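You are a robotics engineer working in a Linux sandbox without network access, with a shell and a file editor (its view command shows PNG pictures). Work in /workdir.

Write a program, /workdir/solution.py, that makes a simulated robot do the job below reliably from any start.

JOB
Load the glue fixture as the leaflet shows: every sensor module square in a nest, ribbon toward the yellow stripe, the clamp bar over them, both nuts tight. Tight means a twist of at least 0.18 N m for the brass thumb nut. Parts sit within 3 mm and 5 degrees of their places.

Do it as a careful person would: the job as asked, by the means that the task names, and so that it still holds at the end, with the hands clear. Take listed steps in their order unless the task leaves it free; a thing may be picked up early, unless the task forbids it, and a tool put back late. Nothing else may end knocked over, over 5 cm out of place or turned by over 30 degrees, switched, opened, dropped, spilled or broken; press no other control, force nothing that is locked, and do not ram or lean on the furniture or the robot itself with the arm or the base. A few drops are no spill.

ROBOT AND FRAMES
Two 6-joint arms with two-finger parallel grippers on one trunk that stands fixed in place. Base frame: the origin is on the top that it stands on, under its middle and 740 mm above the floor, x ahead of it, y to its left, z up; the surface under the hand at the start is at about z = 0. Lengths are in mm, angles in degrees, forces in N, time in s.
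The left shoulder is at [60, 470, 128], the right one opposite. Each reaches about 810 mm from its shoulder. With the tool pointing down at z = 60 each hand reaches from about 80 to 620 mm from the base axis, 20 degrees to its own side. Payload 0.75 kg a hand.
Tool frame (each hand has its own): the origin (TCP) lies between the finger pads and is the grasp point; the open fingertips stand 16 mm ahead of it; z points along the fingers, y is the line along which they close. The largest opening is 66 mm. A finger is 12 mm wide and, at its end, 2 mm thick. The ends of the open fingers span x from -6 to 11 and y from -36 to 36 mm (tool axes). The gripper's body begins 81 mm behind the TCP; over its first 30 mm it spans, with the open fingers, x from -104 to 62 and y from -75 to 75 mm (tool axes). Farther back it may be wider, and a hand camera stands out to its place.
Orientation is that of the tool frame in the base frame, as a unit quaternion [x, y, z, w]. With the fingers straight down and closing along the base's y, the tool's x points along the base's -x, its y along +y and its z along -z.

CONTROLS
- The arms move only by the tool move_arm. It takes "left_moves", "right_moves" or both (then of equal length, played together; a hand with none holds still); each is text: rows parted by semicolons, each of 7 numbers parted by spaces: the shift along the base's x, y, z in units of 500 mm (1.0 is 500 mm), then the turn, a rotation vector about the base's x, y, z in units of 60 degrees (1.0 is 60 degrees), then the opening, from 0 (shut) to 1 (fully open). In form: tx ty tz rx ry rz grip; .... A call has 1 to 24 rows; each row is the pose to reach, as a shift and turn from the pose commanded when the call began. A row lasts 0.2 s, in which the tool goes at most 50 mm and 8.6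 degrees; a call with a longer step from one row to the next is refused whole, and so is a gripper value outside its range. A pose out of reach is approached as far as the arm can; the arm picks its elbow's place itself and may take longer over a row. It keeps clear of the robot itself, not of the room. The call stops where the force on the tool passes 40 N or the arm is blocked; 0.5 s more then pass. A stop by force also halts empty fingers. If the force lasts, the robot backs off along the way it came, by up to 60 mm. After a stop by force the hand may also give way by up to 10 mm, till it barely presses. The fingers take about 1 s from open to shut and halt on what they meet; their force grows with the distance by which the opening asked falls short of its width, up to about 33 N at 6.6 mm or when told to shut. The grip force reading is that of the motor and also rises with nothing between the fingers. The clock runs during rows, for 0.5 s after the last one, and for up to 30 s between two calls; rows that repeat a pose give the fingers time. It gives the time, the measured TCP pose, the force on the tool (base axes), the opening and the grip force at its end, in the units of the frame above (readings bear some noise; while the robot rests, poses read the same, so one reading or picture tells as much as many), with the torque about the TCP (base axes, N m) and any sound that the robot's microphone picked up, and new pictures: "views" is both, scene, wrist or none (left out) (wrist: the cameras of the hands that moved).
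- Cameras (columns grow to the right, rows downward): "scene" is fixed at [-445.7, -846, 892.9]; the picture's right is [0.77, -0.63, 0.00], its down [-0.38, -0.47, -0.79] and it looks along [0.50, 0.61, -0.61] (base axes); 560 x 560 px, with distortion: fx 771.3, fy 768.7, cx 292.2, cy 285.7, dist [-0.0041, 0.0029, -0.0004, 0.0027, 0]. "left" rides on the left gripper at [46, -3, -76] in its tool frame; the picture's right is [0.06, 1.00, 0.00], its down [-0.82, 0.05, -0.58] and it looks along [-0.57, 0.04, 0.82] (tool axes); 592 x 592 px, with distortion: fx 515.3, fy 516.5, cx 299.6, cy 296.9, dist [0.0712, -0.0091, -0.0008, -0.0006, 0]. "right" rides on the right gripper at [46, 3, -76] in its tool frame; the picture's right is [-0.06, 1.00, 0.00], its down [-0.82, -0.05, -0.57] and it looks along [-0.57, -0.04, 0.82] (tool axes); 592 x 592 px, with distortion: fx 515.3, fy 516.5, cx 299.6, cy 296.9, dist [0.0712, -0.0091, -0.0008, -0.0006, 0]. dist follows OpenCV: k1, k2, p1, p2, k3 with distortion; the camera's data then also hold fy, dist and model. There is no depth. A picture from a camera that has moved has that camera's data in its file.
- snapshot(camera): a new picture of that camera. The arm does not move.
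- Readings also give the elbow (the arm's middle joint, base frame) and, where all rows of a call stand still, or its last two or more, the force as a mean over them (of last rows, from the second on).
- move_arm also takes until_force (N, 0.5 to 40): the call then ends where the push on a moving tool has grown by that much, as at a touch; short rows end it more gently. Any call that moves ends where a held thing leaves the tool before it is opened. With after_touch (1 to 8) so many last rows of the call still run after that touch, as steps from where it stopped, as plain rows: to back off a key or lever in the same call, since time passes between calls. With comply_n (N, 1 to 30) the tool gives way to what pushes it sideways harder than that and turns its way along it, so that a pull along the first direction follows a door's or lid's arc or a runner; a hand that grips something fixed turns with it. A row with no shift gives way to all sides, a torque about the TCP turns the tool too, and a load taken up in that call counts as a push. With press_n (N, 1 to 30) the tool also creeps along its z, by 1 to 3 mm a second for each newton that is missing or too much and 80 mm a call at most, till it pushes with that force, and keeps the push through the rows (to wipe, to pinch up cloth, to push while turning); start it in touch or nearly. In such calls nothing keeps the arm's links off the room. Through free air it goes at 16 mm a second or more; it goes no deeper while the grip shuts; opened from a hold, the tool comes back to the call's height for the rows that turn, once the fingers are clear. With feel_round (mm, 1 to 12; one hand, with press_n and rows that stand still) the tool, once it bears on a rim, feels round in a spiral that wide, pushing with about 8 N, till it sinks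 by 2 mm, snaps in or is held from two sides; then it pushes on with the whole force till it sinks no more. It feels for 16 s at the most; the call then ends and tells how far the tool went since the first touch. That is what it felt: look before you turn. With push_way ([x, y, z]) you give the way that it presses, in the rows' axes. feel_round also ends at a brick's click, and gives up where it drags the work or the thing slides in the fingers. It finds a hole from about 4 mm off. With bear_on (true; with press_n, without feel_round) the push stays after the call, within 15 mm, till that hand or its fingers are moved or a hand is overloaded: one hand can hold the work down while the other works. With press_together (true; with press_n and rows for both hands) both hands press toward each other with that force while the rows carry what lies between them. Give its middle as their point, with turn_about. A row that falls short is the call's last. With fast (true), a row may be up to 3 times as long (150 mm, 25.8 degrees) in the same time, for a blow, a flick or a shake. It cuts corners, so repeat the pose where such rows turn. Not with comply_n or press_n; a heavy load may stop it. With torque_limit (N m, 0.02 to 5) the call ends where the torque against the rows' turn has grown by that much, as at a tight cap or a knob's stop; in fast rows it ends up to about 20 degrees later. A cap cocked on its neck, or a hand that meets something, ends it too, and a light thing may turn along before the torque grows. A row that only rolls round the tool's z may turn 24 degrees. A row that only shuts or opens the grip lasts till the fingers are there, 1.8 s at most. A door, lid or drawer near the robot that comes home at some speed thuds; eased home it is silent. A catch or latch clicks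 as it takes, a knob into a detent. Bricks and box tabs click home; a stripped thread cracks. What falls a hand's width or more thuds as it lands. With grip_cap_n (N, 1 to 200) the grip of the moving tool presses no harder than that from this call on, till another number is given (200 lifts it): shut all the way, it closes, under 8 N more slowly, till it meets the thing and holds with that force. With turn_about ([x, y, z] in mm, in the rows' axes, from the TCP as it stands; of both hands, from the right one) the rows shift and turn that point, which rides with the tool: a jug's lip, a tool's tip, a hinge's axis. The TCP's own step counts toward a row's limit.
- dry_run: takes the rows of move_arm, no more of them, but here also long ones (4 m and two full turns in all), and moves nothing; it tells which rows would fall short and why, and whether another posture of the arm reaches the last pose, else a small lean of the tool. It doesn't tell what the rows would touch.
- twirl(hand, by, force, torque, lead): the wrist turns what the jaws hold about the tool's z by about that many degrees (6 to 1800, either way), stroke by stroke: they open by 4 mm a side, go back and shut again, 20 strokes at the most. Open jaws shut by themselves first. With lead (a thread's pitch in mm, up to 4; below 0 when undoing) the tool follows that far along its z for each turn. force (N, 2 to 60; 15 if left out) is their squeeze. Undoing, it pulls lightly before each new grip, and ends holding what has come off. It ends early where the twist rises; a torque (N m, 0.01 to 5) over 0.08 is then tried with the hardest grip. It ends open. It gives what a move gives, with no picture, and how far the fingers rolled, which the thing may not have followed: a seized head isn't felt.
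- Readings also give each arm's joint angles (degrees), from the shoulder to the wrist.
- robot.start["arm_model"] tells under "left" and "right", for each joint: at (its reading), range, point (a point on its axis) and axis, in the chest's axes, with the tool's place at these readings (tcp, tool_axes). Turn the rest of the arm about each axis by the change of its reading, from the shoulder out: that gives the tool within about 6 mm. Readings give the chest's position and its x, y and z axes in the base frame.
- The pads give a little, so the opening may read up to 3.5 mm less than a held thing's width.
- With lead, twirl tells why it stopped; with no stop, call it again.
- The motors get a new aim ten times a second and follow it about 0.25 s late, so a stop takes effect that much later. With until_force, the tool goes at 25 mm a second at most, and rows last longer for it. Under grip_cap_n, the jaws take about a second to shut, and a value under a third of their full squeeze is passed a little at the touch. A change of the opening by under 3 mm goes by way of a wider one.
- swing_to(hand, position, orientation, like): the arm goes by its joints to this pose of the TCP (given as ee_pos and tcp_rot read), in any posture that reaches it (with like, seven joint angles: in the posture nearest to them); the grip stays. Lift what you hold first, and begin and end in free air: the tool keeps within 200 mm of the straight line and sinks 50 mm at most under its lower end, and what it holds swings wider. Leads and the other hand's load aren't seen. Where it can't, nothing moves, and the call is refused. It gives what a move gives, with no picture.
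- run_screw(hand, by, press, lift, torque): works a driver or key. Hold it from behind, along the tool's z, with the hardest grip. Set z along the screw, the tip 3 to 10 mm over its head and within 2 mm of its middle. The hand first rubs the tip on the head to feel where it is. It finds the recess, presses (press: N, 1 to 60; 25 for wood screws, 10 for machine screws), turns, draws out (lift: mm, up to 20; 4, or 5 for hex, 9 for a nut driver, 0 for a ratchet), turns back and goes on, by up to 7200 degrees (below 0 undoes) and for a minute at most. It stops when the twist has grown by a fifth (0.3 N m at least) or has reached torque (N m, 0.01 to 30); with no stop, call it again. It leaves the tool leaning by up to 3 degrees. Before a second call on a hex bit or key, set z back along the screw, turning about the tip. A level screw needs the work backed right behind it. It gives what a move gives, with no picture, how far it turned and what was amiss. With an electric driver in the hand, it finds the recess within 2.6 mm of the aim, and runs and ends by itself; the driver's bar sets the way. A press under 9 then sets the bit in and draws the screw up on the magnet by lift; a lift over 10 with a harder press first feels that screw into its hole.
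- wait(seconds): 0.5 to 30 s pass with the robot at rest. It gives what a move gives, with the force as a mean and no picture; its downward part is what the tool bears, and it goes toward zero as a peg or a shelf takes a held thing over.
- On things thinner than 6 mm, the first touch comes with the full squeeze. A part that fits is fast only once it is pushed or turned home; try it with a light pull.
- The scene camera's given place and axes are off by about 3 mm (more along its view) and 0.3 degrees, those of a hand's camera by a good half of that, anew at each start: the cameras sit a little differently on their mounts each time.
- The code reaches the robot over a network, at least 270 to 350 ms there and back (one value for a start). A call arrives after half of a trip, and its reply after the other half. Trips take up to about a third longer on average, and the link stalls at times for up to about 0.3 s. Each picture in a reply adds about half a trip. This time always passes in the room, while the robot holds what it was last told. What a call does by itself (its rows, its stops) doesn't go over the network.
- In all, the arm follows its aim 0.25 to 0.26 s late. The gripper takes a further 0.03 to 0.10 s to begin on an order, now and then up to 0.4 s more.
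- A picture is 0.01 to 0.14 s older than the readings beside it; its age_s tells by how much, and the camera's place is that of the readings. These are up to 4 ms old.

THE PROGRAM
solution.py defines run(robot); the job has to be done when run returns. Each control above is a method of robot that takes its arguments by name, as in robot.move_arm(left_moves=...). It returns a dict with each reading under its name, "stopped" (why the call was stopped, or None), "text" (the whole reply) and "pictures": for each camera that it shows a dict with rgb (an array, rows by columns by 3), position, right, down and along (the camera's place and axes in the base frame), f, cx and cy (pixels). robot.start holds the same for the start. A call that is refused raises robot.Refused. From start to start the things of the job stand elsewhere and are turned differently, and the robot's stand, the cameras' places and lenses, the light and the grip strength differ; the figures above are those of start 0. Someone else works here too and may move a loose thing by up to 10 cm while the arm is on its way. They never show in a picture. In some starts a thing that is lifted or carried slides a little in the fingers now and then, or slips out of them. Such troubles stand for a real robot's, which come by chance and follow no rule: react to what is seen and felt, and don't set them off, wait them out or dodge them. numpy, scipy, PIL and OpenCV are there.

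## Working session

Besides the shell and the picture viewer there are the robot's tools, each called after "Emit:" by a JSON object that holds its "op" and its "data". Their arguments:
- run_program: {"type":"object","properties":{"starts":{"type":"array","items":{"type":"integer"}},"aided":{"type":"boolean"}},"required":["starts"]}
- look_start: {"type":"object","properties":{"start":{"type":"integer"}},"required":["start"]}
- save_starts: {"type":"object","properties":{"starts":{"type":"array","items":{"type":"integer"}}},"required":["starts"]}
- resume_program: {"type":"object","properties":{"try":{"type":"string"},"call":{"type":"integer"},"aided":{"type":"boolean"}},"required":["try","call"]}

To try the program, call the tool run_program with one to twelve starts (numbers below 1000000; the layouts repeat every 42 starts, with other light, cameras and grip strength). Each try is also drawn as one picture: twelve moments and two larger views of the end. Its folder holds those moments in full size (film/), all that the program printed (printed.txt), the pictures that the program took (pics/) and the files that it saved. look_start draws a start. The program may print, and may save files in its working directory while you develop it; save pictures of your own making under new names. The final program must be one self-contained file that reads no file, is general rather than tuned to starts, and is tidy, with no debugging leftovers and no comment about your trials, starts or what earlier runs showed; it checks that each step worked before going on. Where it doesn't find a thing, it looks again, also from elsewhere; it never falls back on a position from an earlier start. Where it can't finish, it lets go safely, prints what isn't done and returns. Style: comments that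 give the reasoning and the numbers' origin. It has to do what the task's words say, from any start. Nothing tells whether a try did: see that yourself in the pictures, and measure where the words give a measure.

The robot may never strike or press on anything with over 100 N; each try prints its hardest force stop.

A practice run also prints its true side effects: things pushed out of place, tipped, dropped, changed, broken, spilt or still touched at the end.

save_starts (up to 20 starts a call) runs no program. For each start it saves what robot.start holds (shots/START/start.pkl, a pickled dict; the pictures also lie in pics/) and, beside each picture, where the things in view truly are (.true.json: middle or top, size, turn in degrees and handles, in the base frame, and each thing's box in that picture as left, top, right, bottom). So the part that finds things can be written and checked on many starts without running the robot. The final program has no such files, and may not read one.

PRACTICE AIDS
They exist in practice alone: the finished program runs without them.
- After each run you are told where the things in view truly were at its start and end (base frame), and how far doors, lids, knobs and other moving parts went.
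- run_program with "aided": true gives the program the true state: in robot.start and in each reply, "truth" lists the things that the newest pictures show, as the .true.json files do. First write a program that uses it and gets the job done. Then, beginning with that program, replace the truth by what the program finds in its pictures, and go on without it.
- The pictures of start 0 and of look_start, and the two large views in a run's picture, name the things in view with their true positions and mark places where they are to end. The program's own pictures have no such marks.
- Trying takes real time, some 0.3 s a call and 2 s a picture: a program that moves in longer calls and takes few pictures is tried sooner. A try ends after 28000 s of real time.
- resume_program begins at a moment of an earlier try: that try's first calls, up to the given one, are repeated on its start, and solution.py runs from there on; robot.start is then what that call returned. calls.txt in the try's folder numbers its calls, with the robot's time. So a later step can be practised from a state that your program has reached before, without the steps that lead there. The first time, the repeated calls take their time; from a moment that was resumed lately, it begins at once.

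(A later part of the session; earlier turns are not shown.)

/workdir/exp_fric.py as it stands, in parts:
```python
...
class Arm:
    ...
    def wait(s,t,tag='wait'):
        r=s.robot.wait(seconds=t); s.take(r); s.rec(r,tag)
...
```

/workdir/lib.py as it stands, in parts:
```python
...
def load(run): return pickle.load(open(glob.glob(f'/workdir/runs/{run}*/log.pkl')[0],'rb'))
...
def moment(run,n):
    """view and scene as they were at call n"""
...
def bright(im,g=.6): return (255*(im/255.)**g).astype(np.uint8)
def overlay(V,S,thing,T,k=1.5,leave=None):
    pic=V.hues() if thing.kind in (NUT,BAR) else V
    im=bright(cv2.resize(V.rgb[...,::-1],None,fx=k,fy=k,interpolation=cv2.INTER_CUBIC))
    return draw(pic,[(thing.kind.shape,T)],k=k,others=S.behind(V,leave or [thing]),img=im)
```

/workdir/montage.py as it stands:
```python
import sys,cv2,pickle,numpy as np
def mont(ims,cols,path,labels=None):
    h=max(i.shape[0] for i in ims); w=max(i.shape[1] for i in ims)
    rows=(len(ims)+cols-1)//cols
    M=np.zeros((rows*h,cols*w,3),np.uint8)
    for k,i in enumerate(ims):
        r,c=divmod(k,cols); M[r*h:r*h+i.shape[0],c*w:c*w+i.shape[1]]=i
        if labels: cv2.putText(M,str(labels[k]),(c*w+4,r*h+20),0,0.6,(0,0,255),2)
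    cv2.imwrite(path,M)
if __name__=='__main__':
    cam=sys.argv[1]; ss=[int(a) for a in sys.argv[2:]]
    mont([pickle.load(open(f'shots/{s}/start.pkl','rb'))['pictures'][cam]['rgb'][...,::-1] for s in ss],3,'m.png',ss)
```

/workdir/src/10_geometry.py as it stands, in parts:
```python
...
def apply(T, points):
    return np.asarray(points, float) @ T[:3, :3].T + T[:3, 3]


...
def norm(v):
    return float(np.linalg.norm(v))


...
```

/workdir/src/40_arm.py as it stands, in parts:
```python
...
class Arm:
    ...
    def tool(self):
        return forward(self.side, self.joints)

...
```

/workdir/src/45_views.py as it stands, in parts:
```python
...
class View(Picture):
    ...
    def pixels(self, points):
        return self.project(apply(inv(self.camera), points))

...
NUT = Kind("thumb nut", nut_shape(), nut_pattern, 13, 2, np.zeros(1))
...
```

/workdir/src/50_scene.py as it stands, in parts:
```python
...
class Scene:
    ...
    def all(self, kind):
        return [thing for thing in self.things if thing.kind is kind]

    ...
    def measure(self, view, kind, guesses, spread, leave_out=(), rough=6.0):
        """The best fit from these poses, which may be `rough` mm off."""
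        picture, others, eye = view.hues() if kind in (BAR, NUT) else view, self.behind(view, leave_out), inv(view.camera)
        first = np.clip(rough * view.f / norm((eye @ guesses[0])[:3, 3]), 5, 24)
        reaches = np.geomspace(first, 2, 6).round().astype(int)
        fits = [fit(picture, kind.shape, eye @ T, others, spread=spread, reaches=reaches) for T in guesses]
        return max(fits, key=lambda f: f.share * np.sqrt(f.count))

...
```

```bash
cd /workdir && cat src/80_job.py devwrap.py lib.py res.py mk.sh
```

```text
# ---------------------------------------------------------------- the job
# Where the parts belong, in the fixture's frame, in the leaflet's order.
SLOTS = {MODULE: [flat(0, y, NEST_FLOOR) for y in NEST_YS], BAR: [flat(0, 0, COLLAR_TOP)],
         NUT: [flat(0, y, COLLAR_TOP + BAR_THICK) for y in STUD_YS]}
# Bearings and radii from which a hand looks straight down on its half of the bench, high over the leaflet.
SWEEPS = [((80, 300), (45, 330), (10, 300), (-25, 250)), ((100, 230), (62, 380), (60, 210), (27, 380), (10, 210), (-45, 230))]


class Job(Worker):
    def sweep(self, places):
        views = []
        for arm in self.arms:
            arm.opening = FULL_OPENING
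            for bearing, radius in places:
                arm.follow([around_shoulder(arm, bearing, radius, 400, -165, 36)])
                views.append(arm.look())
            self.park(arm)
        return views

    def survey(self):
        scene = self.scene
        for arm in self.arms:
            arm.follow([around_shoulder(arm, arm.joints[0], 360, 310, -arm.joints[5], 0)])
        views = self.sweep(SWEEPS[0])
        scene.find_fixture(views)
        scene.find_bystanders(views)
        # Two sights with the wrist turned either way tell its offsets from those of the arm.
        for arm in self.arms:
            for roll in (-150, 0):
                self.travel(arm, self.planner.viewpoint(arm, scene.fixture.place, 330, roll)[1])
                views.append(arm.look())
                scene.find_fixture(views[-1:])
        scene.find_bystanders(views)
        for kind in SLOTS:
            for view in views:
                scene.detect(view, kind)

    def open_slots(self, kind):
        F = self.scene.fixture.T
        return [slot for slot in SLOTS[kind] if not any(thing.placed for thing in self.scene.at(kind, F @ slot))]

    def choose(self, kind):
        """The next part and its slot. Parts keep their order from left to right, which makes the shortest ways."""
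        slots, F = self.open_slots(kind), self.scene.fixture.T
        parts = sorted(self.scene.loose(kind), key=lambda part: -part.count)[:len(slots)]
        parts.sort(key=lambda part: -part.place[1])
        slots.sort(key=lambda slot: -(F @ slot)[1, 3])
        # A part that lies askew on the fixture is in the way of the others.
        return max(zip(parts, slots), key=lambda pair: (self.scene.on_fixture(pair[0].place), -abs(pair[0].place[1])))

    def advance(self, kind):
        part, slot = self.choose(kind)
        goal = self.scene.fixture.T @ slot
        cost, arm, grasp, target = self.planner.transfer(part, goal)
        if not np.isfinite(cost):
            raise Trouble(f"no hand can bring the {kind.name}")
        self.pick(arm, part, grasp)
        turn = np.eye(4)
        if kind is NUT:
            alike = [other for other in GRASPS[NUT] if other.lean == grasp.lean]
            turn = min(alike, key=lambda other: self.planner.access(arm, part, target, other)).T @ inv(grasp.T)
        if target is not goal:
            self.set_down(arm, target @ turn)
        elif kind is NUT:
            self.screw_on(arm, slot @ turn)
        else:
            self.insert(arm, slot, *{MODULE: (RIM_TOP - NEST_FLOOR, 1.0), BAR: (STUD_TOP - COLLAR_TOP, 0.6)}[kind])
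            self.verify(arm, self.let_go(arm), slot)

    def verify(self, arm, part, slot):
        view = self.look(arm)
        goal = self.scene.fixture.T @ slot
        seen = self.scene.measure(view, part.kind, [goal], (5, 5, 5, 8, 8, 8), [part], 2)
        sideways, above = misfit(part.kind, view.camera @ seen.T, goal)
        part.T = view.camera @ seen.T
        part.placed = view.located and convincing(part.kind, seen) and sideways < 2.5 and above < 2
        if not part.placed:
            raise Trouble(f"the {part.kind.name} is not seated")

    def screw_on(self, arm, slot):
        entry = STUD_TOP - slot[2, 3]
        self.travel(arm, raised(self.tool_for(arm, slot, entry + 22)))
        self.off_slot(arm, slot)
        above = self.align(arm, slot, entry + 2.5, 0.5)
        arm.move(moved(arm.aim, z=entry - 4 - above), touching=True, pace=SLOW)
        self.off_slot(arm, slot)
        for _ in range(4):
            reply = arm.note(self.robot.twirl(hand=arm.name, by=1080, force=15, torque=0.25, lead=1.0))
            arm.lead, arm.push = np.zeros((2, 6))
            arm.opening = arm.width
            arm.look()
        part = self.let_go(arm)
        part.placed = True

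    def recover(self):
        for arm in self.arms:
            if arm.load and arm.width > 12:
                raise RuntimeError("still holding")
            arm.load = None
            if arm.opening == 0:
                arm.set_opening(arm.width + 12)
            self.rise(arm)

    def complete(self, kind):
        for _ in range(3 * len(SLOTS[kind]) + 3):
            if not self.open_slots(kind):
                return
            try:
                self.advance(kind)
            except Trouble as trouble:
                print("Trying anew:", trouble)
                self.recover()


# ======== development only
import pickle, time, traceback
np.set_printoptions(precision=1, suppress=True, linewidth=200)
DEV = dict(truth=[], n=0, t=0, views=[], F=None, log=open('dev.txt', 'w'))
def say(*a): print('[%d %.0fs]' % (DEV['n'], DEV['t']), *a, file=DEV['log'], flush=True)
def six(T): return np.r_[T[:3, 3], turn_of(T)]
class Spy:
    def __init__(s, robot): s.robot, s.start = robot, robot.start
    def __getattr__(s, name):
        f = getattr(s.robot, name)
        def call(**k):
            DEV['n'] += 1
            r = f(**k)
            DEV['t'] = r.get('time_s', DEV['t'])
            if r.get('pictures'): DEV['truth'] = r.get('truth', []); DEV['pic'] = r['pictures']
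            if r.get('stopped') or name == 'twirl': say(name, 'stopped:', r.get('stopped'), '|', r['text'][:900].replace(chr(10),' '))
            return r
        return call
def true_near(kind, p):
    names = {MODULE: ('sensor module', 13.5, 0), BAR: ('clamp bar', 4, 90), NUT: ('brass thumb nut', 7.5, 0)}
    n, h, dy = names[kind]
    c = [(norm(np.array(t['centre']) - p), t) for t in DEV['truth'] if t['name'] == n]
    if not c or DEV['F'] is None: return ''
    t = min(c, key=lambda x: x[0])[1]
    return 'true %s yaw %d tilt %d' % (np.array(t['centre']) - (*DEV['F'], h), wrap(t['yaw'] + dy), t['tilt'])
def wrap_method(cls, name, after=None, before=None):
    f = getattr(cls, name)
    def g(s, *a, **k):
        if before: before(s, *a, **k)
        r = f(s, *a, **k)
        if after: after(s, r, *a, **k)
        return r
    setattr(cls, name, g)
def _measure(s, r, view, kind, guesses, spread, leave_out=(), rough=6.0):
    if not DEV.get('loud'): return
    T = view.camera @ r.T
    if kind is FIXTURE:
        if r.count > 30: say('      fixture %.2f/%d' % (r.share, r.count), six(inv(guesses[0]) @ T))
    else: say('      %s %.2f/%d moved' % (kind.name, r.share, r.count), six(inv(guesses[0]) @ T), 'at', six(inv(s.fixture.T) @ T), true_near(kind, T[:3, 3]))
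wrap_method(Scene, 'measure', _measure)
def _look(s, r):
    job = DEV['job']
    DEV['views'].append(dict(n=DEV['n'], hand=s.name, pic={k: v for k, v in DEV['pic'][s.name].items()}, mount=s.mount, read=s.read, bench=s.bench, width=s.width,
        offsets=s.offsets, load=s.load and (s.load.kind.name, s.load.T), things=[(t.kind.name, t.T, t.placed) for t in job.scene.things], truth=DEV['truth']))
wrap_method(Arm, 'look', _look)
wrap_method(Arm, 'settle', lambda s, r, T: say('    settled', difference(T, s.tool)))
wrap_method(Arm, 'move', lambda s, r, T, **k: (k.get('touching') or k.get('pace',1)<.2) and say('    pushed' if k.get('touching') else '    slow', difference(T, s.tool)))
wrap_method(Arm, 'nudge', None, lambda s, T, touching=False: say('    nudge from', difference(T, s.tool)))
wrap_method(Arm, 'set_opening', lambda s, r, o: say('    opening', round(o), '->', s.width))
wrap_method(Worker, 'off_slot', lambda s, r, arm, slot: say('    off_slot', np.array(r), 'rel', six(inv(s.scene.fixture.T @ slot) @ arm.tool @ arm.load.T), 'tips', apply(inv(arm.load.T), (TIP_X, 0, TIP_Z))))
wrap_method(Worker, 'pick', None, lambda s, arm, part, g: say('PICK', arm.name, part.kind.name, six(part.T), 'lean', g.lean, 'width', g.width))
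wrap_method(Worker, 'set_down', None, lambda s, arm, T: say('SET DOWN', six(T)))
wrap_method(Worker, 'insert', None, lambda s, arm, slot, *a: say('INSERT', six(slot), 'q', arm.joints))
wrap_method(Job, 'screw_on', None, lambda s, arm, slot, *a: say('SCREW', six(slot)))
wrap_method(Job, 'recover', None, lambda s: say('RECOVER', traceback.format_exc().splitlines()[-1]))
def _survey(s, r):
    DEV['loud'] = True
    for t in s.scene.things[1:]: say('  ', t.kind.name, six(t.T), t.count)
    say('offsets', s.arms[0].offsets, s.arms[1].offsets)
wrap_method(Job, 'survey', _survey)
def state_of(job):
    return dict(n=DEV['n'], F=DEV['F'], things=[(t.kind.name, t.T, t.count, t.placed) for t in job.scene.things], cov=job.scene.calibration.covariance,
                arms=[dict({k: getattr(a, k) for k in ('offsets', 'lead', 'push', 'opening', 'bench', 'mount')}, load=a.load and (a.load.kind.name, a.load.T)) for a in job.arms])
def checkpoint(job, *a): DEV.setdefault('states', {})[DEV['n']] = state_of(job)
wrap_method(Job, 'advance', None, checkpoint)
wrap_method(Job, 'screw_on', None, checkpoint)
RESUME = None
def restore(robot):
    K = {k.name: k for k in (FIXTURE, MODULE, BAR, NUT, TRAY, LEAFLET, STAND)}
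    st = RESUME; DEV['n'] = st['n']; DEV['F'] = st['F']; DEV['loud'] = True
    robot.start = dict(robot.wait(seconds=0.5)); robot.start['pictures'] = {h: robot.snapshot(camera=h)['pictures'][h] for h in ('left', 'right')}
    if st['F'] is None: DEV['F'] = None
    job = DEV['job'] = Job(robot); S = job.scene; S.things = []
    for n, T, c, p in st['things']:
        S.things.append(Thing(K[n], T, c)); S.things[-1].placed = p
    S.fixture = S.all(FIXTURE)[0]; S.calibration = Calibration(job.arms, S.fixture); S.calibration.covariance = st['cov']
    for a, d in zip(job.arms, st['arms']):
        a.__dict__.update(d); a.load = d['load'] and Thing(K[d['load'][0]], d['load'][1])
    return job
def dev_main(robot):
    if RESUME: job = restore(robot)
    else:
        job = DEV['job'] = Job(robot)
        job.survey()
    for kind in SLOTS: job.complete(kind)
    for arm in job.arms: job.park(arm)
def run(robot):
    m = [t['centre'] for t in robot.start.get('truth', []) if t['name'] == 'sensor module' and t['centre'][2] > 25]
    if m: DEV['F'] = round((m[0][0] - 10) / 50) * 50 + 10, round((m[0][1] + 30) / 50) * 50
    try: dev_main(Spy(robot))
    except Exception: say(traceback.format_exc()); print(traceback.format_exc()[-600:])
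    for v in DEV['views']: v['pic']['rgb'] = cv2.imencode('.png', np.asarray(v['pic']['rgb']))[1]
    pickle.dump(dict(views=DEV['views'], states=DEV.get('states')), open('log.pkl', 'wb'))
import glob,pickle,json,sys,time
for _f in sorted(glob.glob('/workdir/src/[1-8]*.py')): exec(compile(open(_f).read(),_f,'exec'))
from montage import mont
from dev import start,truth,zoom
np.set_printoptions(precision=2,suppress=True,linewidth=160)
def draw(pic,things,k=2,crop=None,others=(),img=None):
    im=cv2.resize(pic.rgb[...,::-1],None,fx=k,fy=k,interpolation=cv2.INTER_CUBIC) if img is None else img
    for n,(sh,T) in enumerate(things):
        l=Outline(pic,sh,T,[t for j,t in enumerate(things) if j!=n]+list(others),spacing=2.5)
        if not len(l): continue
        o,w=l.search(pic,2)
        for p,oo,ww in zip(l.pixels,o,w):
            c=(0,255,0) if ww>.25 and abs(oo)<1.5 else (0,0,255)
            cv2.circle(im,(int((p[0]+.5)*k*16-8),int((p[1]+.5)*k*16-8)),14,c,-1,cv2.LINE_AA,4)
    if crop is not None:
        x,y,r=crop; im=cv2.getRectSubPix(im,(int(2*r*k),int(2*r*k)),(x*k,y*k))
    return im
def load(run): return pickle.load(open(glob.glob(f'/workdir/runs/{run}*/log.pkl')[0],'rb'))
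def six(T): return np.r_[T[:3,3],turn_of(T)]
def read(r,h):
    T=np.eye(4); T[:3,:3]=Rotation.from_quat(r[h+'_tcp_rot']).as_matrix(); T[:3,3]=r[h+'_ee_pos']; return T
def calibrate(make,d,free,views,rounds=(8,6,4,3,3,2),sd=3.0,spread=(30,30,30,10,10,10)):
    """views: dicts with pic,T,others,(arg). make(d,arg)->Shape"""
    d=dict(d); d0=dict(d)
    for reach in rounds:
        H=np.eye(len(free))/sd**2; g=np.array([(d0[k]-d[k])/sd**2 for k in free]); tot=0; cache={}
        for v in views:
            arg=v.get('arg')
            if arg not in cache:
                pieces=make(d,arg); sh=Shape(pieces)
                C=sh.corners; dC=[(np.vstack([p for _,p in make({**d,k:d[k]+.01},arg)])-C)/.01 for k in free]
                own=np.concatenate([[k]*len(p) for k,(_,p) in enumerate(pieces)])
                cache[arg]=sh,C,np.array(dC),own
            sh,C,dC,own=cache[arg]; pic=v['pic']; sp=v.get('spread',spread)
            f=fit(pic,sh,v['T'],v.get('others',()),prior=v.get('prior'),spread=sp,reaches=(reach,reach)); T=v['T']=f.T; v['share']=f.share
            l=Outline(pic,sh,T,v.get('others',()))
            if len(l)<12: continue
            o,w=l.search(pic,reach); w=w/(1+(o/max(.5*reach,1))**2)**2/1.5**2
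            e=sh.edges; a,b=e[:,:3],e[:,3:6]; ab=b-a
            s=np.clip(((l.points[:,None]-a)*ab).sum(2)/(ab**2).sum(1),0,1)
            dist=np.linalg.norm(a+s[...,None]*ab-l.points[:,None],axis=2)+1e3*(e[:,14][None]!=l.piece[:,None])
            ie=dist.argmin(1); s=s[np.arange(len(ie)),ie]
            ia=(np.linalg.norm(a[ie][:,None]-C,axis=2)+1e3*(own[None]!=l.piece[:,None])).argmin(1)
            ib=(np.linalg.norm(b[ie][:,None]-C,axis=2)+1e3*(own[None]!=l.piece[:,None])).argmin(1)
            ac=lambda U,P:(pic.project(apply(U,P))*l.normal).sum(1)
            now=ac(T,l.points)
            Jp=np.stack([ac(T@pose(x[:3],x[3:]),l.points)-now for x in .01*np.eye(6)],1)/.01
            Jd=np.stack([ac(T,l.points+.01*(c[ia]*(1-s[:,None])+c[ib]*s[:,None]))-now for c in dC],1)/.01
            pull=np.diag(1/np.square(np.array(sp,float))); aw=six(inv(v['prior'])@T) if v.get('prior') is not None else np.zeros(6)
            A=Jp.T@(Jp*w[:,None])+pull; B=Jp.T@(Jd*w[:,None]); Ai=np.linalg.inv(A)
            H+=Jd.T@(Jd*w[:,None])-B.T@Ai@B; g+=Jd.T@(w*o)-B.T@Ai@(Jp.T@(w*o)-pull@aw)
        st=np.linalg.solve(H,g)
        for k,x in zip(free,st): d[k]+=x
        print('reach',reach,'share',np.mean([v['share'] for v in views]).round(3),'step',np.abs(st).max().round(2))
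    print(', '.join('%s=%.2f(%.2f)'%(k,d[k],s) for k,s in zip(free,np.sqrt(np.diag(np.linalg.inv(H))))))
    return d
class FakeArm:
    def __init__(s,v):
        s.name=v['hand']; s.side=1 if s.name=='left' else -1; s.mount=v['mount']; s.given_mount=v['given']; s.offsets=np.zeros(6); s.width=v['width']; s.bench=np.array(COLOURS['table'],float)
def views_of(path):
    D=pickle.load(open(path,'rb')); arms={}; V=[]
    for v in D['views']:
        a=arms.setdefault(v['hand'],FakeArm(v)); a.width=v['width']; a.read=v['read']; V.append(View(a,v['pic']))
    return D,arms,V
PAL=np.array([(255,255,255),(128,0,128),(0,220,255),(255,80,0),(0,110,0)],np.float32)
def kinds_img(k): return np.clip(k@PAL,0,255).astype(np.uint8)
def tpose(t):
    n=t['name']; c=np.array(t['centre'],float)
    if n=='sensor module': return MODULE,flat(c[0],c[1],c[2]-13.5,t['yaw'])
    if n=='clamp bar': return BAR,flat(c[0],c[1],c[2]-4,t['yaw']+90)
    if n=='brass thumb nut': return NUT,flat(c[0],c[1],c[2]-7.5,0)
    if n=='leaflet': return LEAFLET,flat(c[0],c[1],0,t['yaw']+90)@flat(-96.5,0)
    return TRAY,flat(c[0],c[1],0,t['yaw']+90)
KINDS={k.name:k for k in (FIXTURE,MODULE,BAR,NUT,TRAY,LEAFLET,STAND)}
_L={}
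def log(run):
    if run not in _L: _L[run]=pickle.load(open(glob.glob(f'/workdir/runs/{run}/log.pkl')[0],'rb'))
    return _L[run]
def moment(run,n):
    """view and scene as they were at call n"""
    v=[v for v in log(run)['views'] if v['n']<=n][-1]; a=FakeArm({'given':None,**v}); a.offsets=v['offsets']
    pic=dict(v['pic']); pic['rgb']=cv2.imdecode(pic['rgb'],1)
    a.read=v['read'] if 'read' in v else inverse(a.side,Picture(pic).pose@inv(v['given']))
    a.tool=forward(a.side,a.read+a.offsets); a.joints=a.read+a.offsets; a.bench=v.get('bench',a.bench)
    a.load=v['load'] and Thing(KINDS[v['load'][0]],v['load'][1])
    S=Scene([a,FakeArm({'given':None,**v})]); S.things=[]
    for k,T,p in v['things']: S.things.append(Thing(KINDS[k],T)); S.things[-1].placed=p
    S.fixture=(S.all(FIXTURE)+[None])[0]; V=View(a,pic); V.truth=v['truth']; V.n=v['n']
    return V,S
def bright(im,g=.6): return (255*(im/255.)**g).astype(np.uint8)
def overlay(V,S,thing,T,k=1.5,leave=None):
    pic=V.hues() if thing.kind in (NUT,BAR) else V
    im=bright(cv2.resize(V.rgb[...,::-1],None,fx=k,fy=k,interpolation=cv2.INTER_CUBIC))
    return draw(pic,[(thing.kind.shape,T)],k=k,others=S.behind(V,leave or [thing]),img=im)
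import sys,pickle,base64,glob
D=pickle.load(open(glob.glob(f'/workdir/runs/{sys.argv[1]}/log.pkl')[0],'rb'))
if len(sys.argv)<3: print(list(D['states'])); sys.exit()
open('/workdir/resume_state.py','w').write('\nimport base64\nRESUME = pickle.loads(base64.b64decode(%r))\n'%base64.b64encode(pickle.dumps(D['states'][int(sys.argv[2])])))
#!/bin/bash
cd /workdir; cat src/[1-8]*.py devwrap.py "$@" > solution.py; python -c "import ast;ast.parse(open('solution.py').read())"; python -m pyflakes solution.py 2>/dev/null | head
```

```bash
cd /workdir && cat > t14.py <<'E'
from lib import *
run=sys.argv[1]; ims=[]
for n in map(int,sys.argv[2:]):
    V,S=moment(run,n)
    im=bright(V.rgb[...,::-1])[230:560,130:460]
    im=cv2.resize(im,None,fx=1.5,fy=1.5,interpolation=cv2.INTER_CUBIC)
    cv2.putText(im,str(V.n),(5,25),0,.8,(0,0,255),2); ims.append(im)
while len(ims)%3: ims.append(ims[0]*0)
cv2.imwrite('m.png',np.vstack([np.hstack(ims[i:i+3]) for i in range(0,len(ims),3)]))
E
python t14.py 013_start0 281 292 295 305 313 321 327 329 369; sed -n '1,3p' runs/013_start0/calls.txt | cut -c1-200; grep twirl runs/013_start0/dev.txt | head -1
```

```text
1 4.6 s move_arm
2 9.4 s move_arm
3 12.7 s move_arm
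[328 666s] twirl stopped: the grip shut on nothing | time_s: 666.5 left_ee_pos: [260.6, 168.0, 60.8] left_tcp_rot: [0.998, 0.032, 0.013, 0.044] left_wrist_force: [-1.3, 0.6, 4.2] left_mean force: [-0.75, 0.93, 3.8] left_moment: [-0.01, 0.08, 0.0] left_width: 0.0 left_grasp_force: 17.0 left_joint angles: [55.6, 6.1, 0.0, 116.2, 1.8, 52.6, -121.8] left_elbow: [112.5, 396.3, 421.0] right_ee_pos: [343.6, -463.4, 314.0] right_tcp_rot: [-0.494, 0.864, -0.02, 0.092] right_wrist_force: [0.5, 0.1, 0.0] right_mean force: [0.2, -0.19, 0.16] right_moment: [0.02, -0.03, 0.01] right_width: 36.6 right_grasp_force: 0.1 right_joint angles: [-1.0, -19.0, 0.0, 93.7, 3.4, 95.0, -60.0] right_elbow: [21.1, -467.5, 428.8] chest position: [0.1, 0.1, 128.0] chest axes: [[1.0, 0.0, 0.0], [0.0, 1.0, 0.0], [0.0, 0.0, 1.0]] fingers rolled: 120.0 strokes: 2 stopped: the grip shut on nothing
```

View /workdir/m.png

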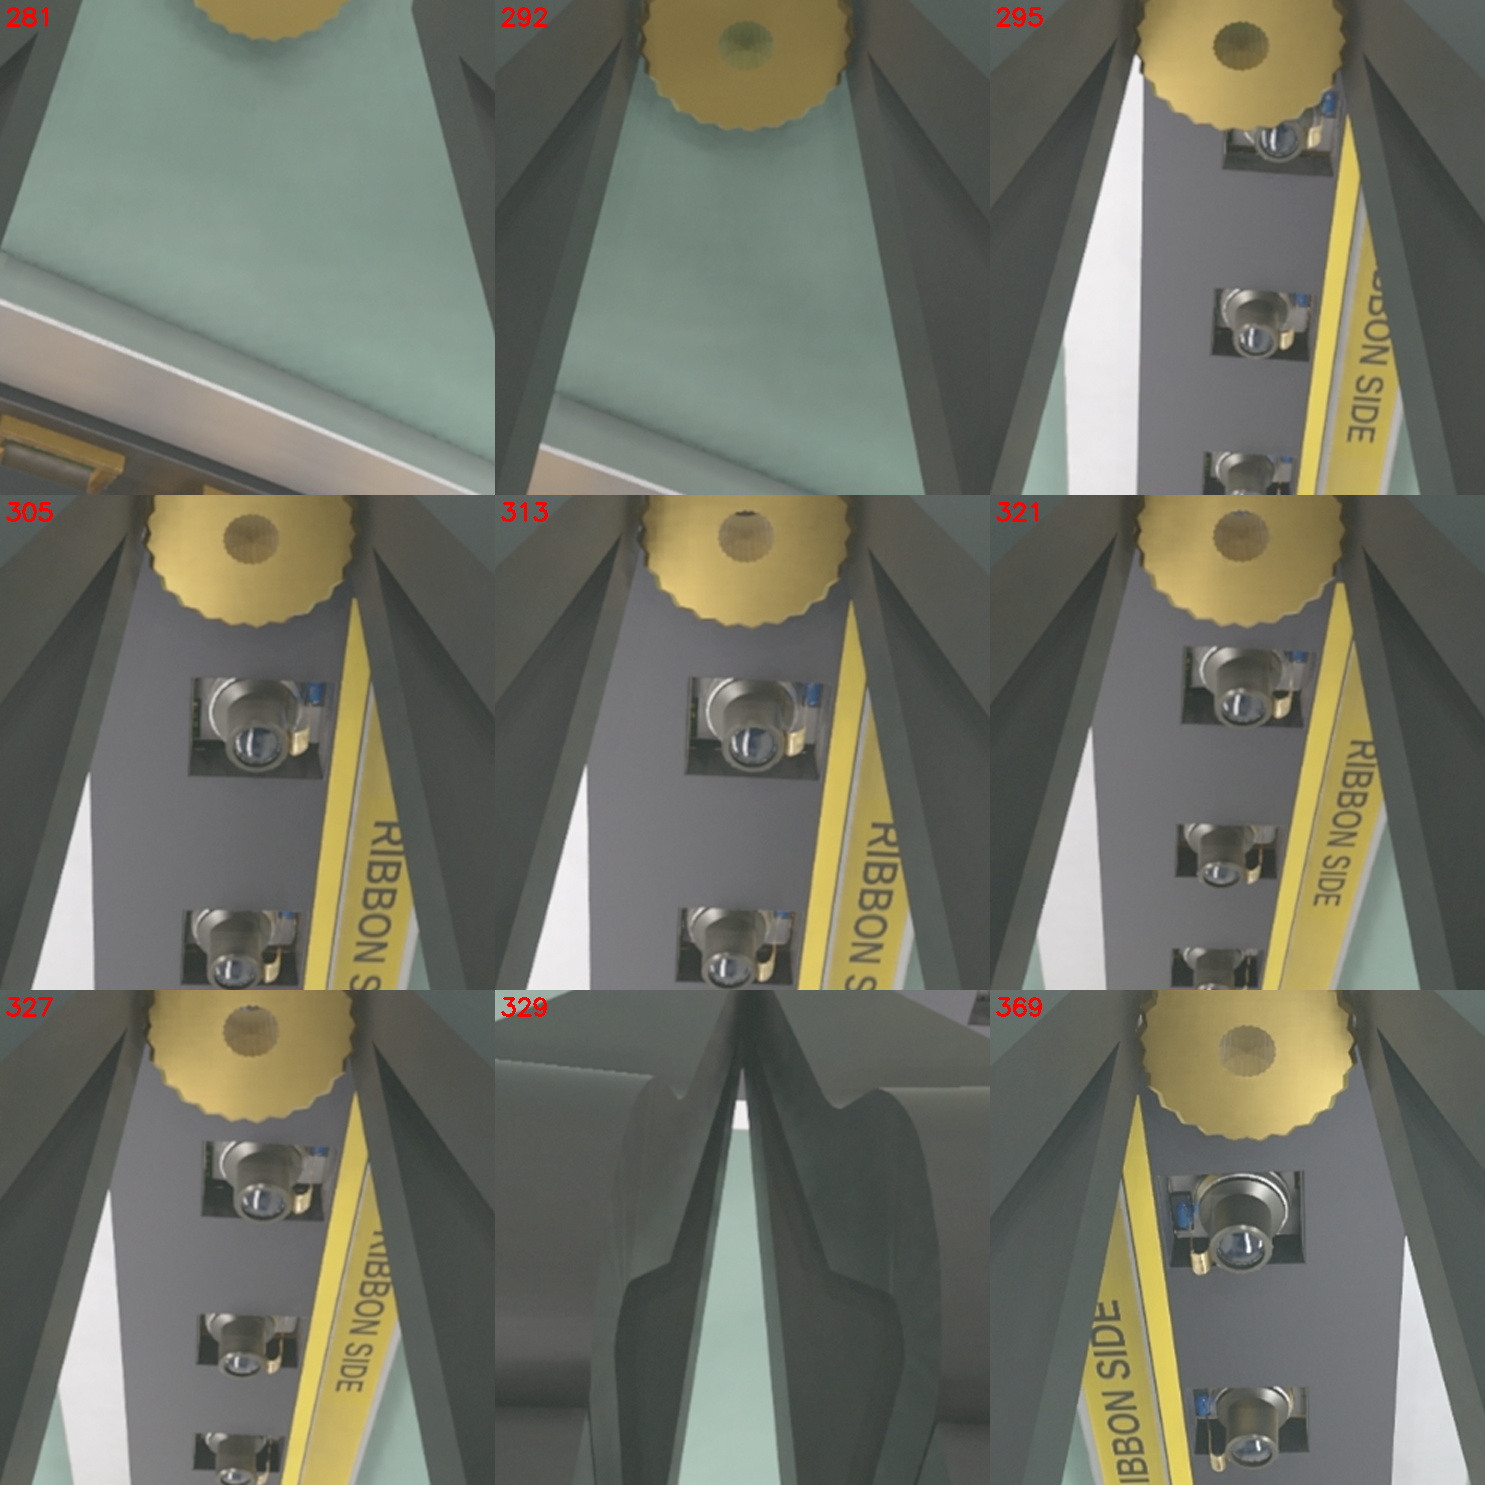

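```bash
cd /workdir && cat > t14.py <<'E'
from lib import *
run=sys.argv[1]; ims=[]
for n in map(int,sys.argv[2:]):
    V,S=moment(run,n); a=V.arm
    k=2.2
    if a.load:
        seen=S.measure(V,NUT,[a.tool@a.load.T],(5,.7,3,1.5,8,.01),[a.load],1.5)
        im=overlay(V,S,a.load,seen.T,k=k)
    else: im=bright(cv2.resize(V.rgb[...,::-1],None,fx=k,fy=k,interpolation=cv2.INTER_CUBIC))
    im=im[int(130*k):int(350*k),int(185*k):int(405*k)]
    cv2.putText(im,str(V.n),(5,25),0,.8,(0,0,255),2); ims.append(im)
while len(ims)%3: ims.append(ims[0]*0)
cv2.imwrite('m.png',np.vstack([np.hstack(ims[i:i+3]) for i in range(0,len(ims),3)]))
E
python t14.py 013_start0 281 292 295 305 313 321 327 354 369
```

```text
(no output)
```

View /workdir/m.png

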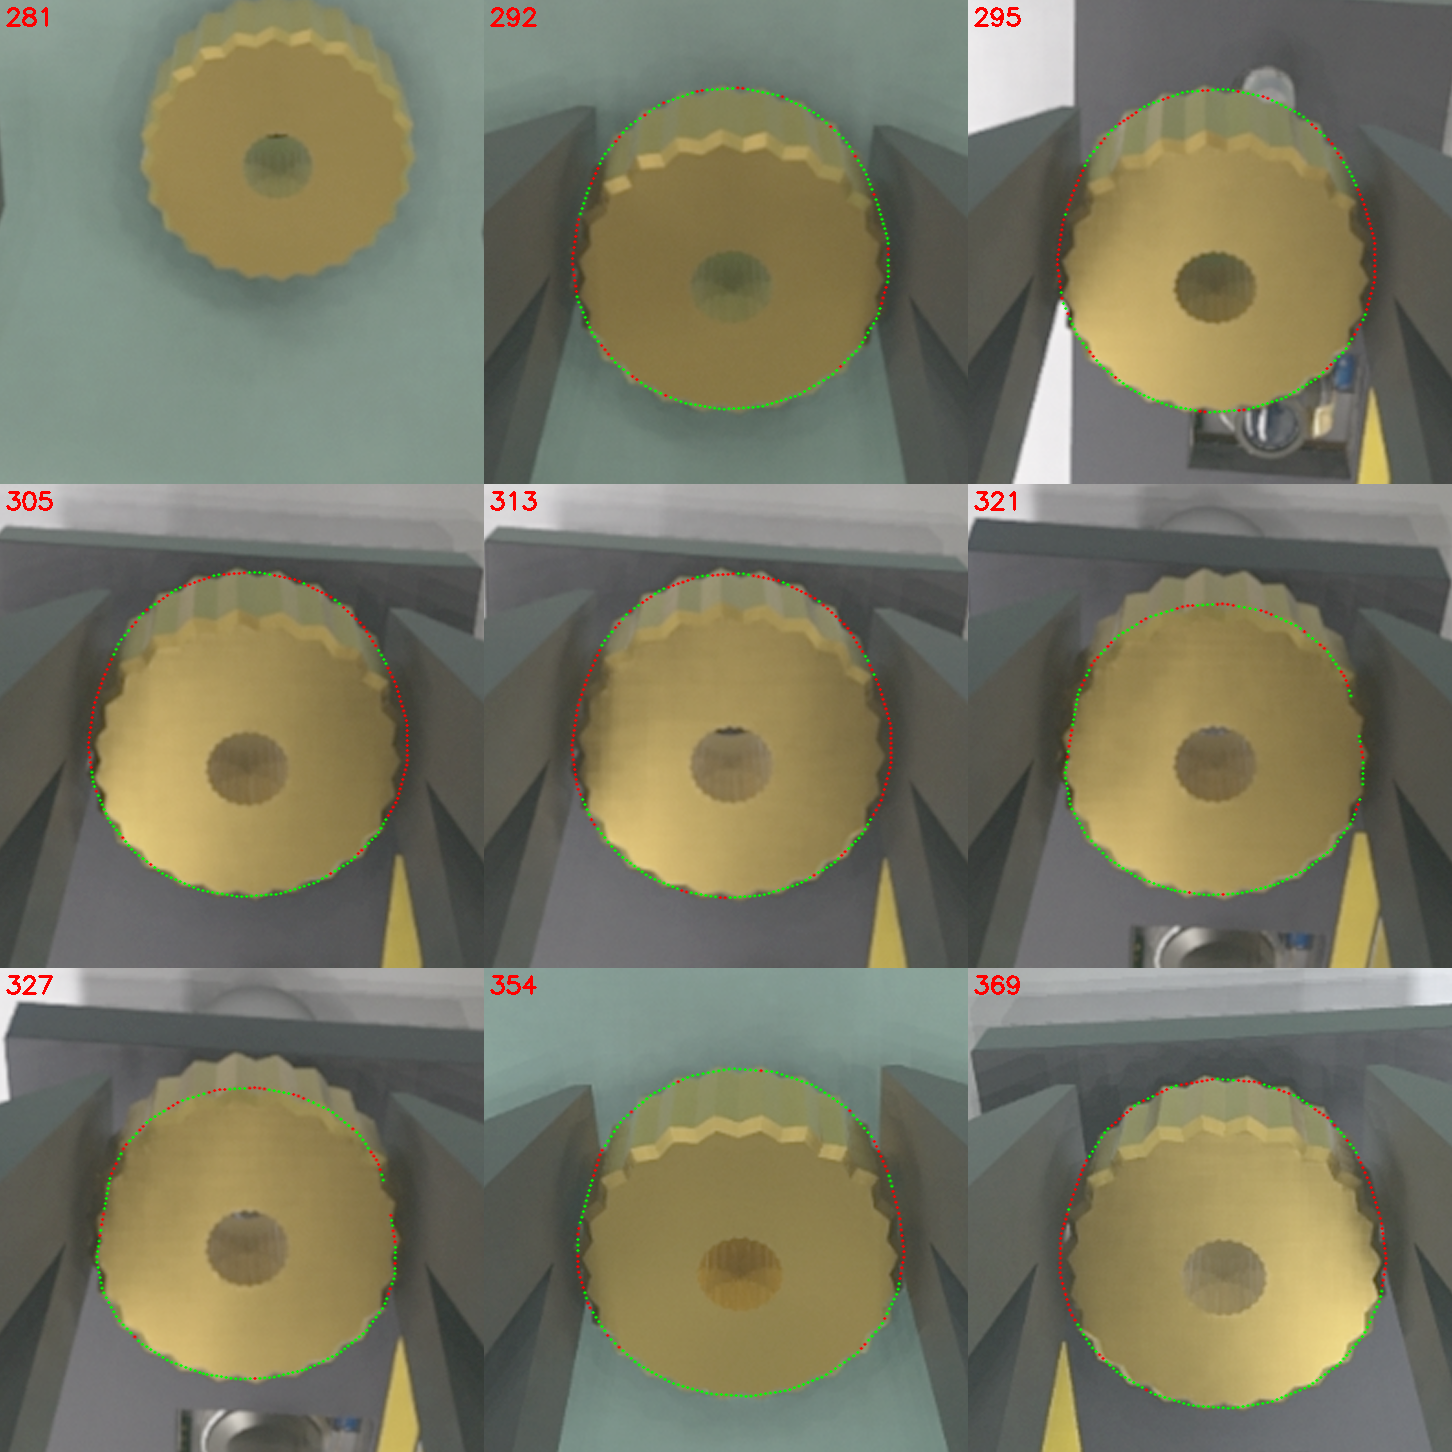

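```bash
cd /workdir && sed -n '366,376p' runs/013_start0/calls.txt; cat > solution.py <<'E'
import numpy as np
def run(robot):
    def show(tag, r):
        s = robot.snapshot(camera='right')
        t = [(x['centre'], x['yaw'], x['tilt']) for x in s['truth'] if 'nut' in x['name']]
        print(tag, r['time_s'], r['right_ee_pos'], r['right_joint angles'], 'w', r['right_width'], 'F', r['right_wrist_force'], r['right_moment'], t, r['text'].split('chest axes')[1][55:].replace('\n', ' | '))
    show('start', robot.wait(seconds=0.5))
    show('push', robot.move_arm(right_moves='0 0 -0.002 0 0 0 0;0 0 -0.004 0 0 0 0;0 0 -0.006 0 0 0 0'))
    for by in (100, 200, 360, 720, 1080, 1080, 720):
        show('twirl %d' % by, robot.twirl(hand='right', by=by, force=15, torque=0.25, lead=1.0))
E
```

```text
366 741.5 s move_arm
367 743.0 s move_arm
368 744.2 s move_arm
369 745.3 s move_arm
370 747.5 s move_arm
371 749.2 s move_arm
372 751.5 s move_arm
373 753.6 s move_arm
374 755.6 s move_arm
375 757.5 s move_arm
376 759.0 s move_arm
```

Emit:
{"op": "resume_program", "data": {"try": "013_start0", "call": 372, "aided": true}}

```text
start 0: the program ran to its end; ended at 1153 s after 18 calls; force stops 0; side effects: none; picture: runs/014_start0/film.png
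truly, at the start (base frame, mm): sensor module middle [411.0, 350.0, 14.0], turned 154.0 degrees; sensor module middle [387.0, 274.0, 14.0], turned 154.0 degrees; sensor module middle [372.0, 141.0, 14.0], turned 147.0 degrees; sensor module middle [262.0, 24.0, 33.0], turned -81.0 degrees; clamp bar middle [139.0, -277.0, 4.0], turned -52.0 degrees; brass thumb nut middle [399.0, -199.0, 8.0], turned -47.0 degrees; brass thumb nut middle [369.0, -101.0, 8.0], turned 11.0 degrees; blue carrier tray middle [260.0, 335.0, 4.0], turned -90.0 degrees; leaflet middle [580.0, 61.0, 133.0], turned -88.0 degrees
truly, at the end (base frame, mm): sensor module middle [260.0, 125.0, 30.0], turned -1.0 degrees; sensor module middle [261.0, 75.0, 30.0], turned 0.0 degrees; sensor module middle [260.0, 25.0, 30.0], turned -1.0 degrees; sensor module middle [259.0, -24.0, 30.0], turned 0.0 degrees; clamp bar middle [318.0, 51.0, 13.0], turned -90.0 degrees; brass thumb nut middle [260.0, -68.0, 45.0], turned -153.0 degrees; brass thumb nut middle [226.0, 227.0, 9.0], turned -134.0 degrees; leaflet middle [580.0, 61.0, 133.0], turned -88.0 degrees; blue carrier tray middle [260.0, 335.0, 4.0], turned -90.0 degrees
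start 761.8 [255.0, -67.2, 59.9] [64.8, 27.0, 0.0, 84.4, -1.4, 74.6, -23.4] w 24.1 F [1.1, 2.4, 1.8] [-0.13, 0.1, 0.0] [([259.0, -68.0, 53.0], 42.0, 1)] 
push 763.8 [255.2, -66.8, 58.0] [64.8, 27.1, 0.0, 84.6, -1.4, 74.2, -23.4] w 24.1 F [2.3, 2.2, 2.6] [-0.15, 0.11, 0.02] [([259.0, -67.0, 51.0], 42.0, 1)] 
twirl 100 771.5 [253.1, -65.0, 55.7] [65.0, 27.6, 0.0, 84.4, -1.2, 74.1, 76.3] w 39.1 F [-2.2, -2.9, 0.9] [0.15, -0.04, 0.02] [([260.0, -68.0, 49.0], -55.0, 0)] ingers rolled: 100.0 | strokes: 2
twirl 200 813.9 [254.7, -65.5, 52.7] [64.9, 28.4, 0.0, 83.6, -1.4, 74.9, 95.5] w 58.8 F [-2.4, -7.0, -0.7] [0.17, -0.02, -0.04] [([260.0, -68.0, 49.0], 109.0, 0)] ingers rolled: 200.0 | strokes: 4
twirl 360 874.9 [258.5, -68.9, 41.7] [64.0, 29.0, 0.0, 85.0, -0.9, 73.1, 102.3] w 66.0 F [0.9, 0.7, -1.3] [0.17, 0.0, 0.01] [([260.0, -68.0, 48.0], 100.0, 0)] ingers rolled: 360.0 | strokes: 3
twirl 720 951.2 [256.2, -55.4, 61.6] [64.8, 29.8, 0.0, 79.5, -0.3, 77.9, 91.3] w 65.7 F [-3.2, -7.3, -0.6] [0.15, -0.04, 0.01] [([260.0, -68.0, 47.0], -40.0, 0)] topped: the force on the tool changed by as much as was asked; the commanded pose is now the measured one | fingers rolled: 79.0 | strokes: 3
twirl 1080 1014.1 [256.4, -68.8, 44.9] [63.6, 29.0, 0.0, 84.3, 0.7, 74.3, 148.2] w 65.7 F [0.4, 1.3, -0.3] [0.07, -0.1, 0.01] [([260.0, -68.0, 47.0], 84.0, 0)] ingers rolled: 240.0 | strokes: 4
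twirl 1080 1085.2 [253.3, -58.6, 51.4] [64.3, 30.0, 0.0, 81.2, 1.4, 76.5, 58.6] w 66.2 F [-3.5, -5.6, 0.1] [0.21, -0.1, 0.0] [([260.0, -68.0, 46.0], -154.0, 0)] topped: the force on the tool changed by as much as was asked; the commanded pose is now the measured one | fingers rolled: 200.0 | strokes: 3
twirl 720 1152.8 [255.4, -67.2, 42.5] [63.4, 30.7, 0.0, 82.1, 1.7, 76.7, 145.6] w 60.3 F [-1.5, -2.5, -1.4] [0.09, -0.1, 0.04] [([260.0, -68.0, 45.0], -153.0, 0)] ingers rolled: 355.0 | strokes: 7
```

View /workdir/runs/014_start0/film.png

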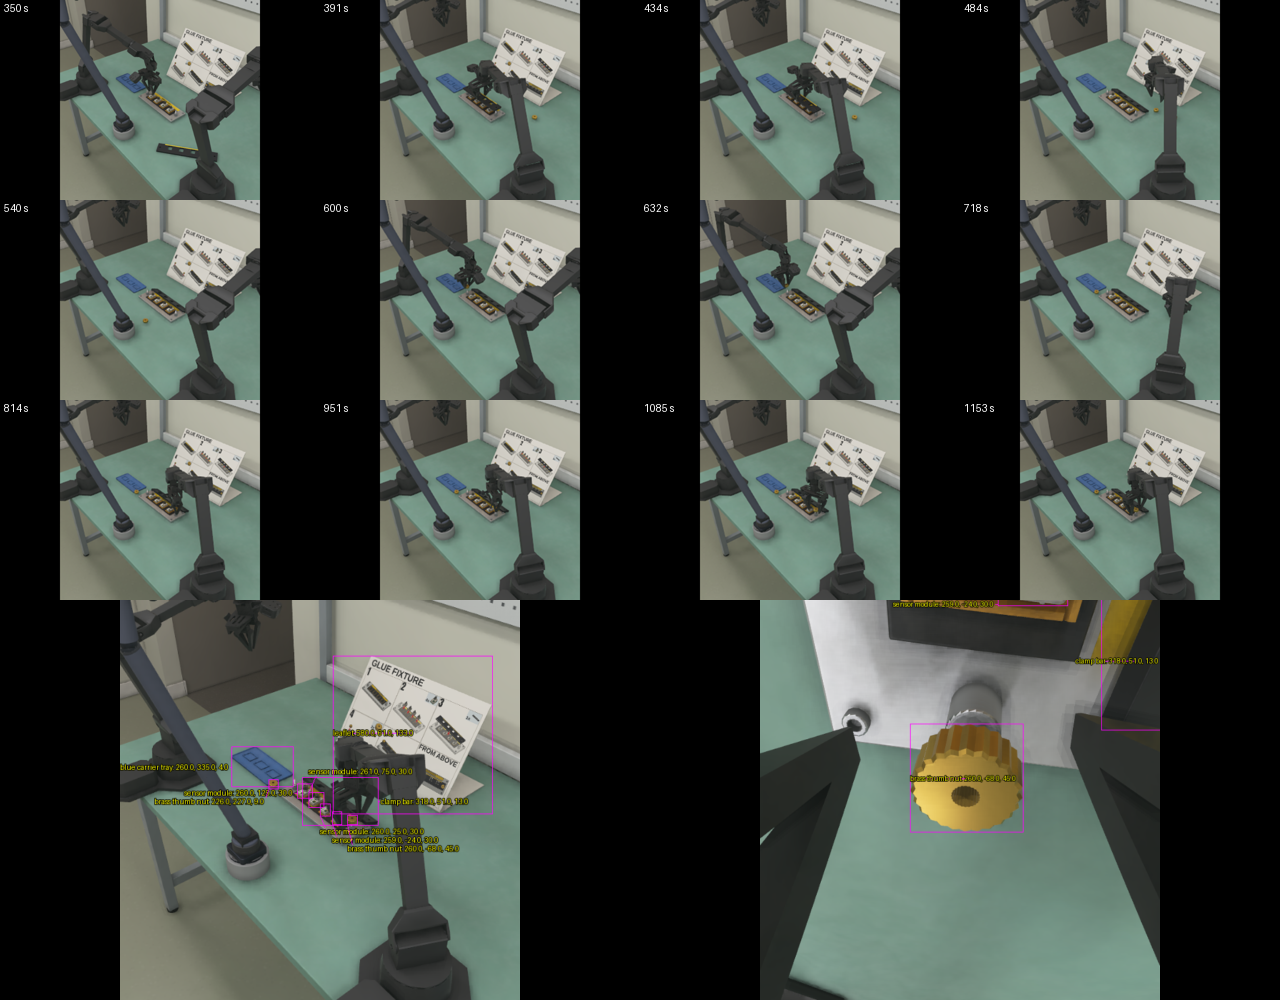

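```bash
cd /workdir && ls runs/014_start0/pics | head -30; tail -20 runs/014_start0/calls.txt
```

```text
420_right.json
420_right.png
422_right.json
422_right.png
424_right.json
424_right.png
427_right.json
427_right.png
430_right.json
430_right.png
433_right.json
433_right.png
436_right.json
436_right.png
439_right.json
439_right.png
442_right.json
442_right.png
371 758.3 s move_arm
372 760.5 s move_arm
373 761.8 s wait
374 762.1 s snapshot
375 763.8 s move_arm
376 764.1 s snapshot
377 771.5 s twirl
378 771.8 s snapshot
379 813.9 s twirl
380 814.2 s snapshot
381 874.9 s twirl
382 875.3 s snapshot
383 951.2 s twirl
384 951.5 s snapshot
385 1014.1 s twirl
386 1014.4 s snapshot
387 1085.2 s twirl
388 1085.6 s snapshot
389 1152.8 s twirl
390 1153.2 s snapshot
```

```bash
cd /workdir && cat > t15.py <<'E'
from lib import *
ims=[]
for n in (252,281,344,292,305,354):
    V,S=moment('013_start0',n); a=V.arm
    if a.load: c=V.pixels(apply(a.tool@a.load.T,(0,0,11)))
    else:
        p=min(S.all(NUT),key=lambda t:norm(t.place-a.tool[:3,3])); c=V.pixels(p.place+(0,0,11))
    im=cv2.getRectSubPix(V.rgb[...,::-1].copy(),(170,170),tuple(map(float,c)))
    im=bright(cv2.resize(im,None,fx=3.5,fy=3.5,interpolation=cv2.INTER_LANCZOS4)); ims.append(im)
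im=cv2.imread('runs/014_start0/pics/442_right.png'); 
cv2.imwrite('m.png',np.vstack([np.hstack(ims[i:i+3]) for i in range(0,len(ims),3)]))
E
python t15.py
```

```text
(no output)
```

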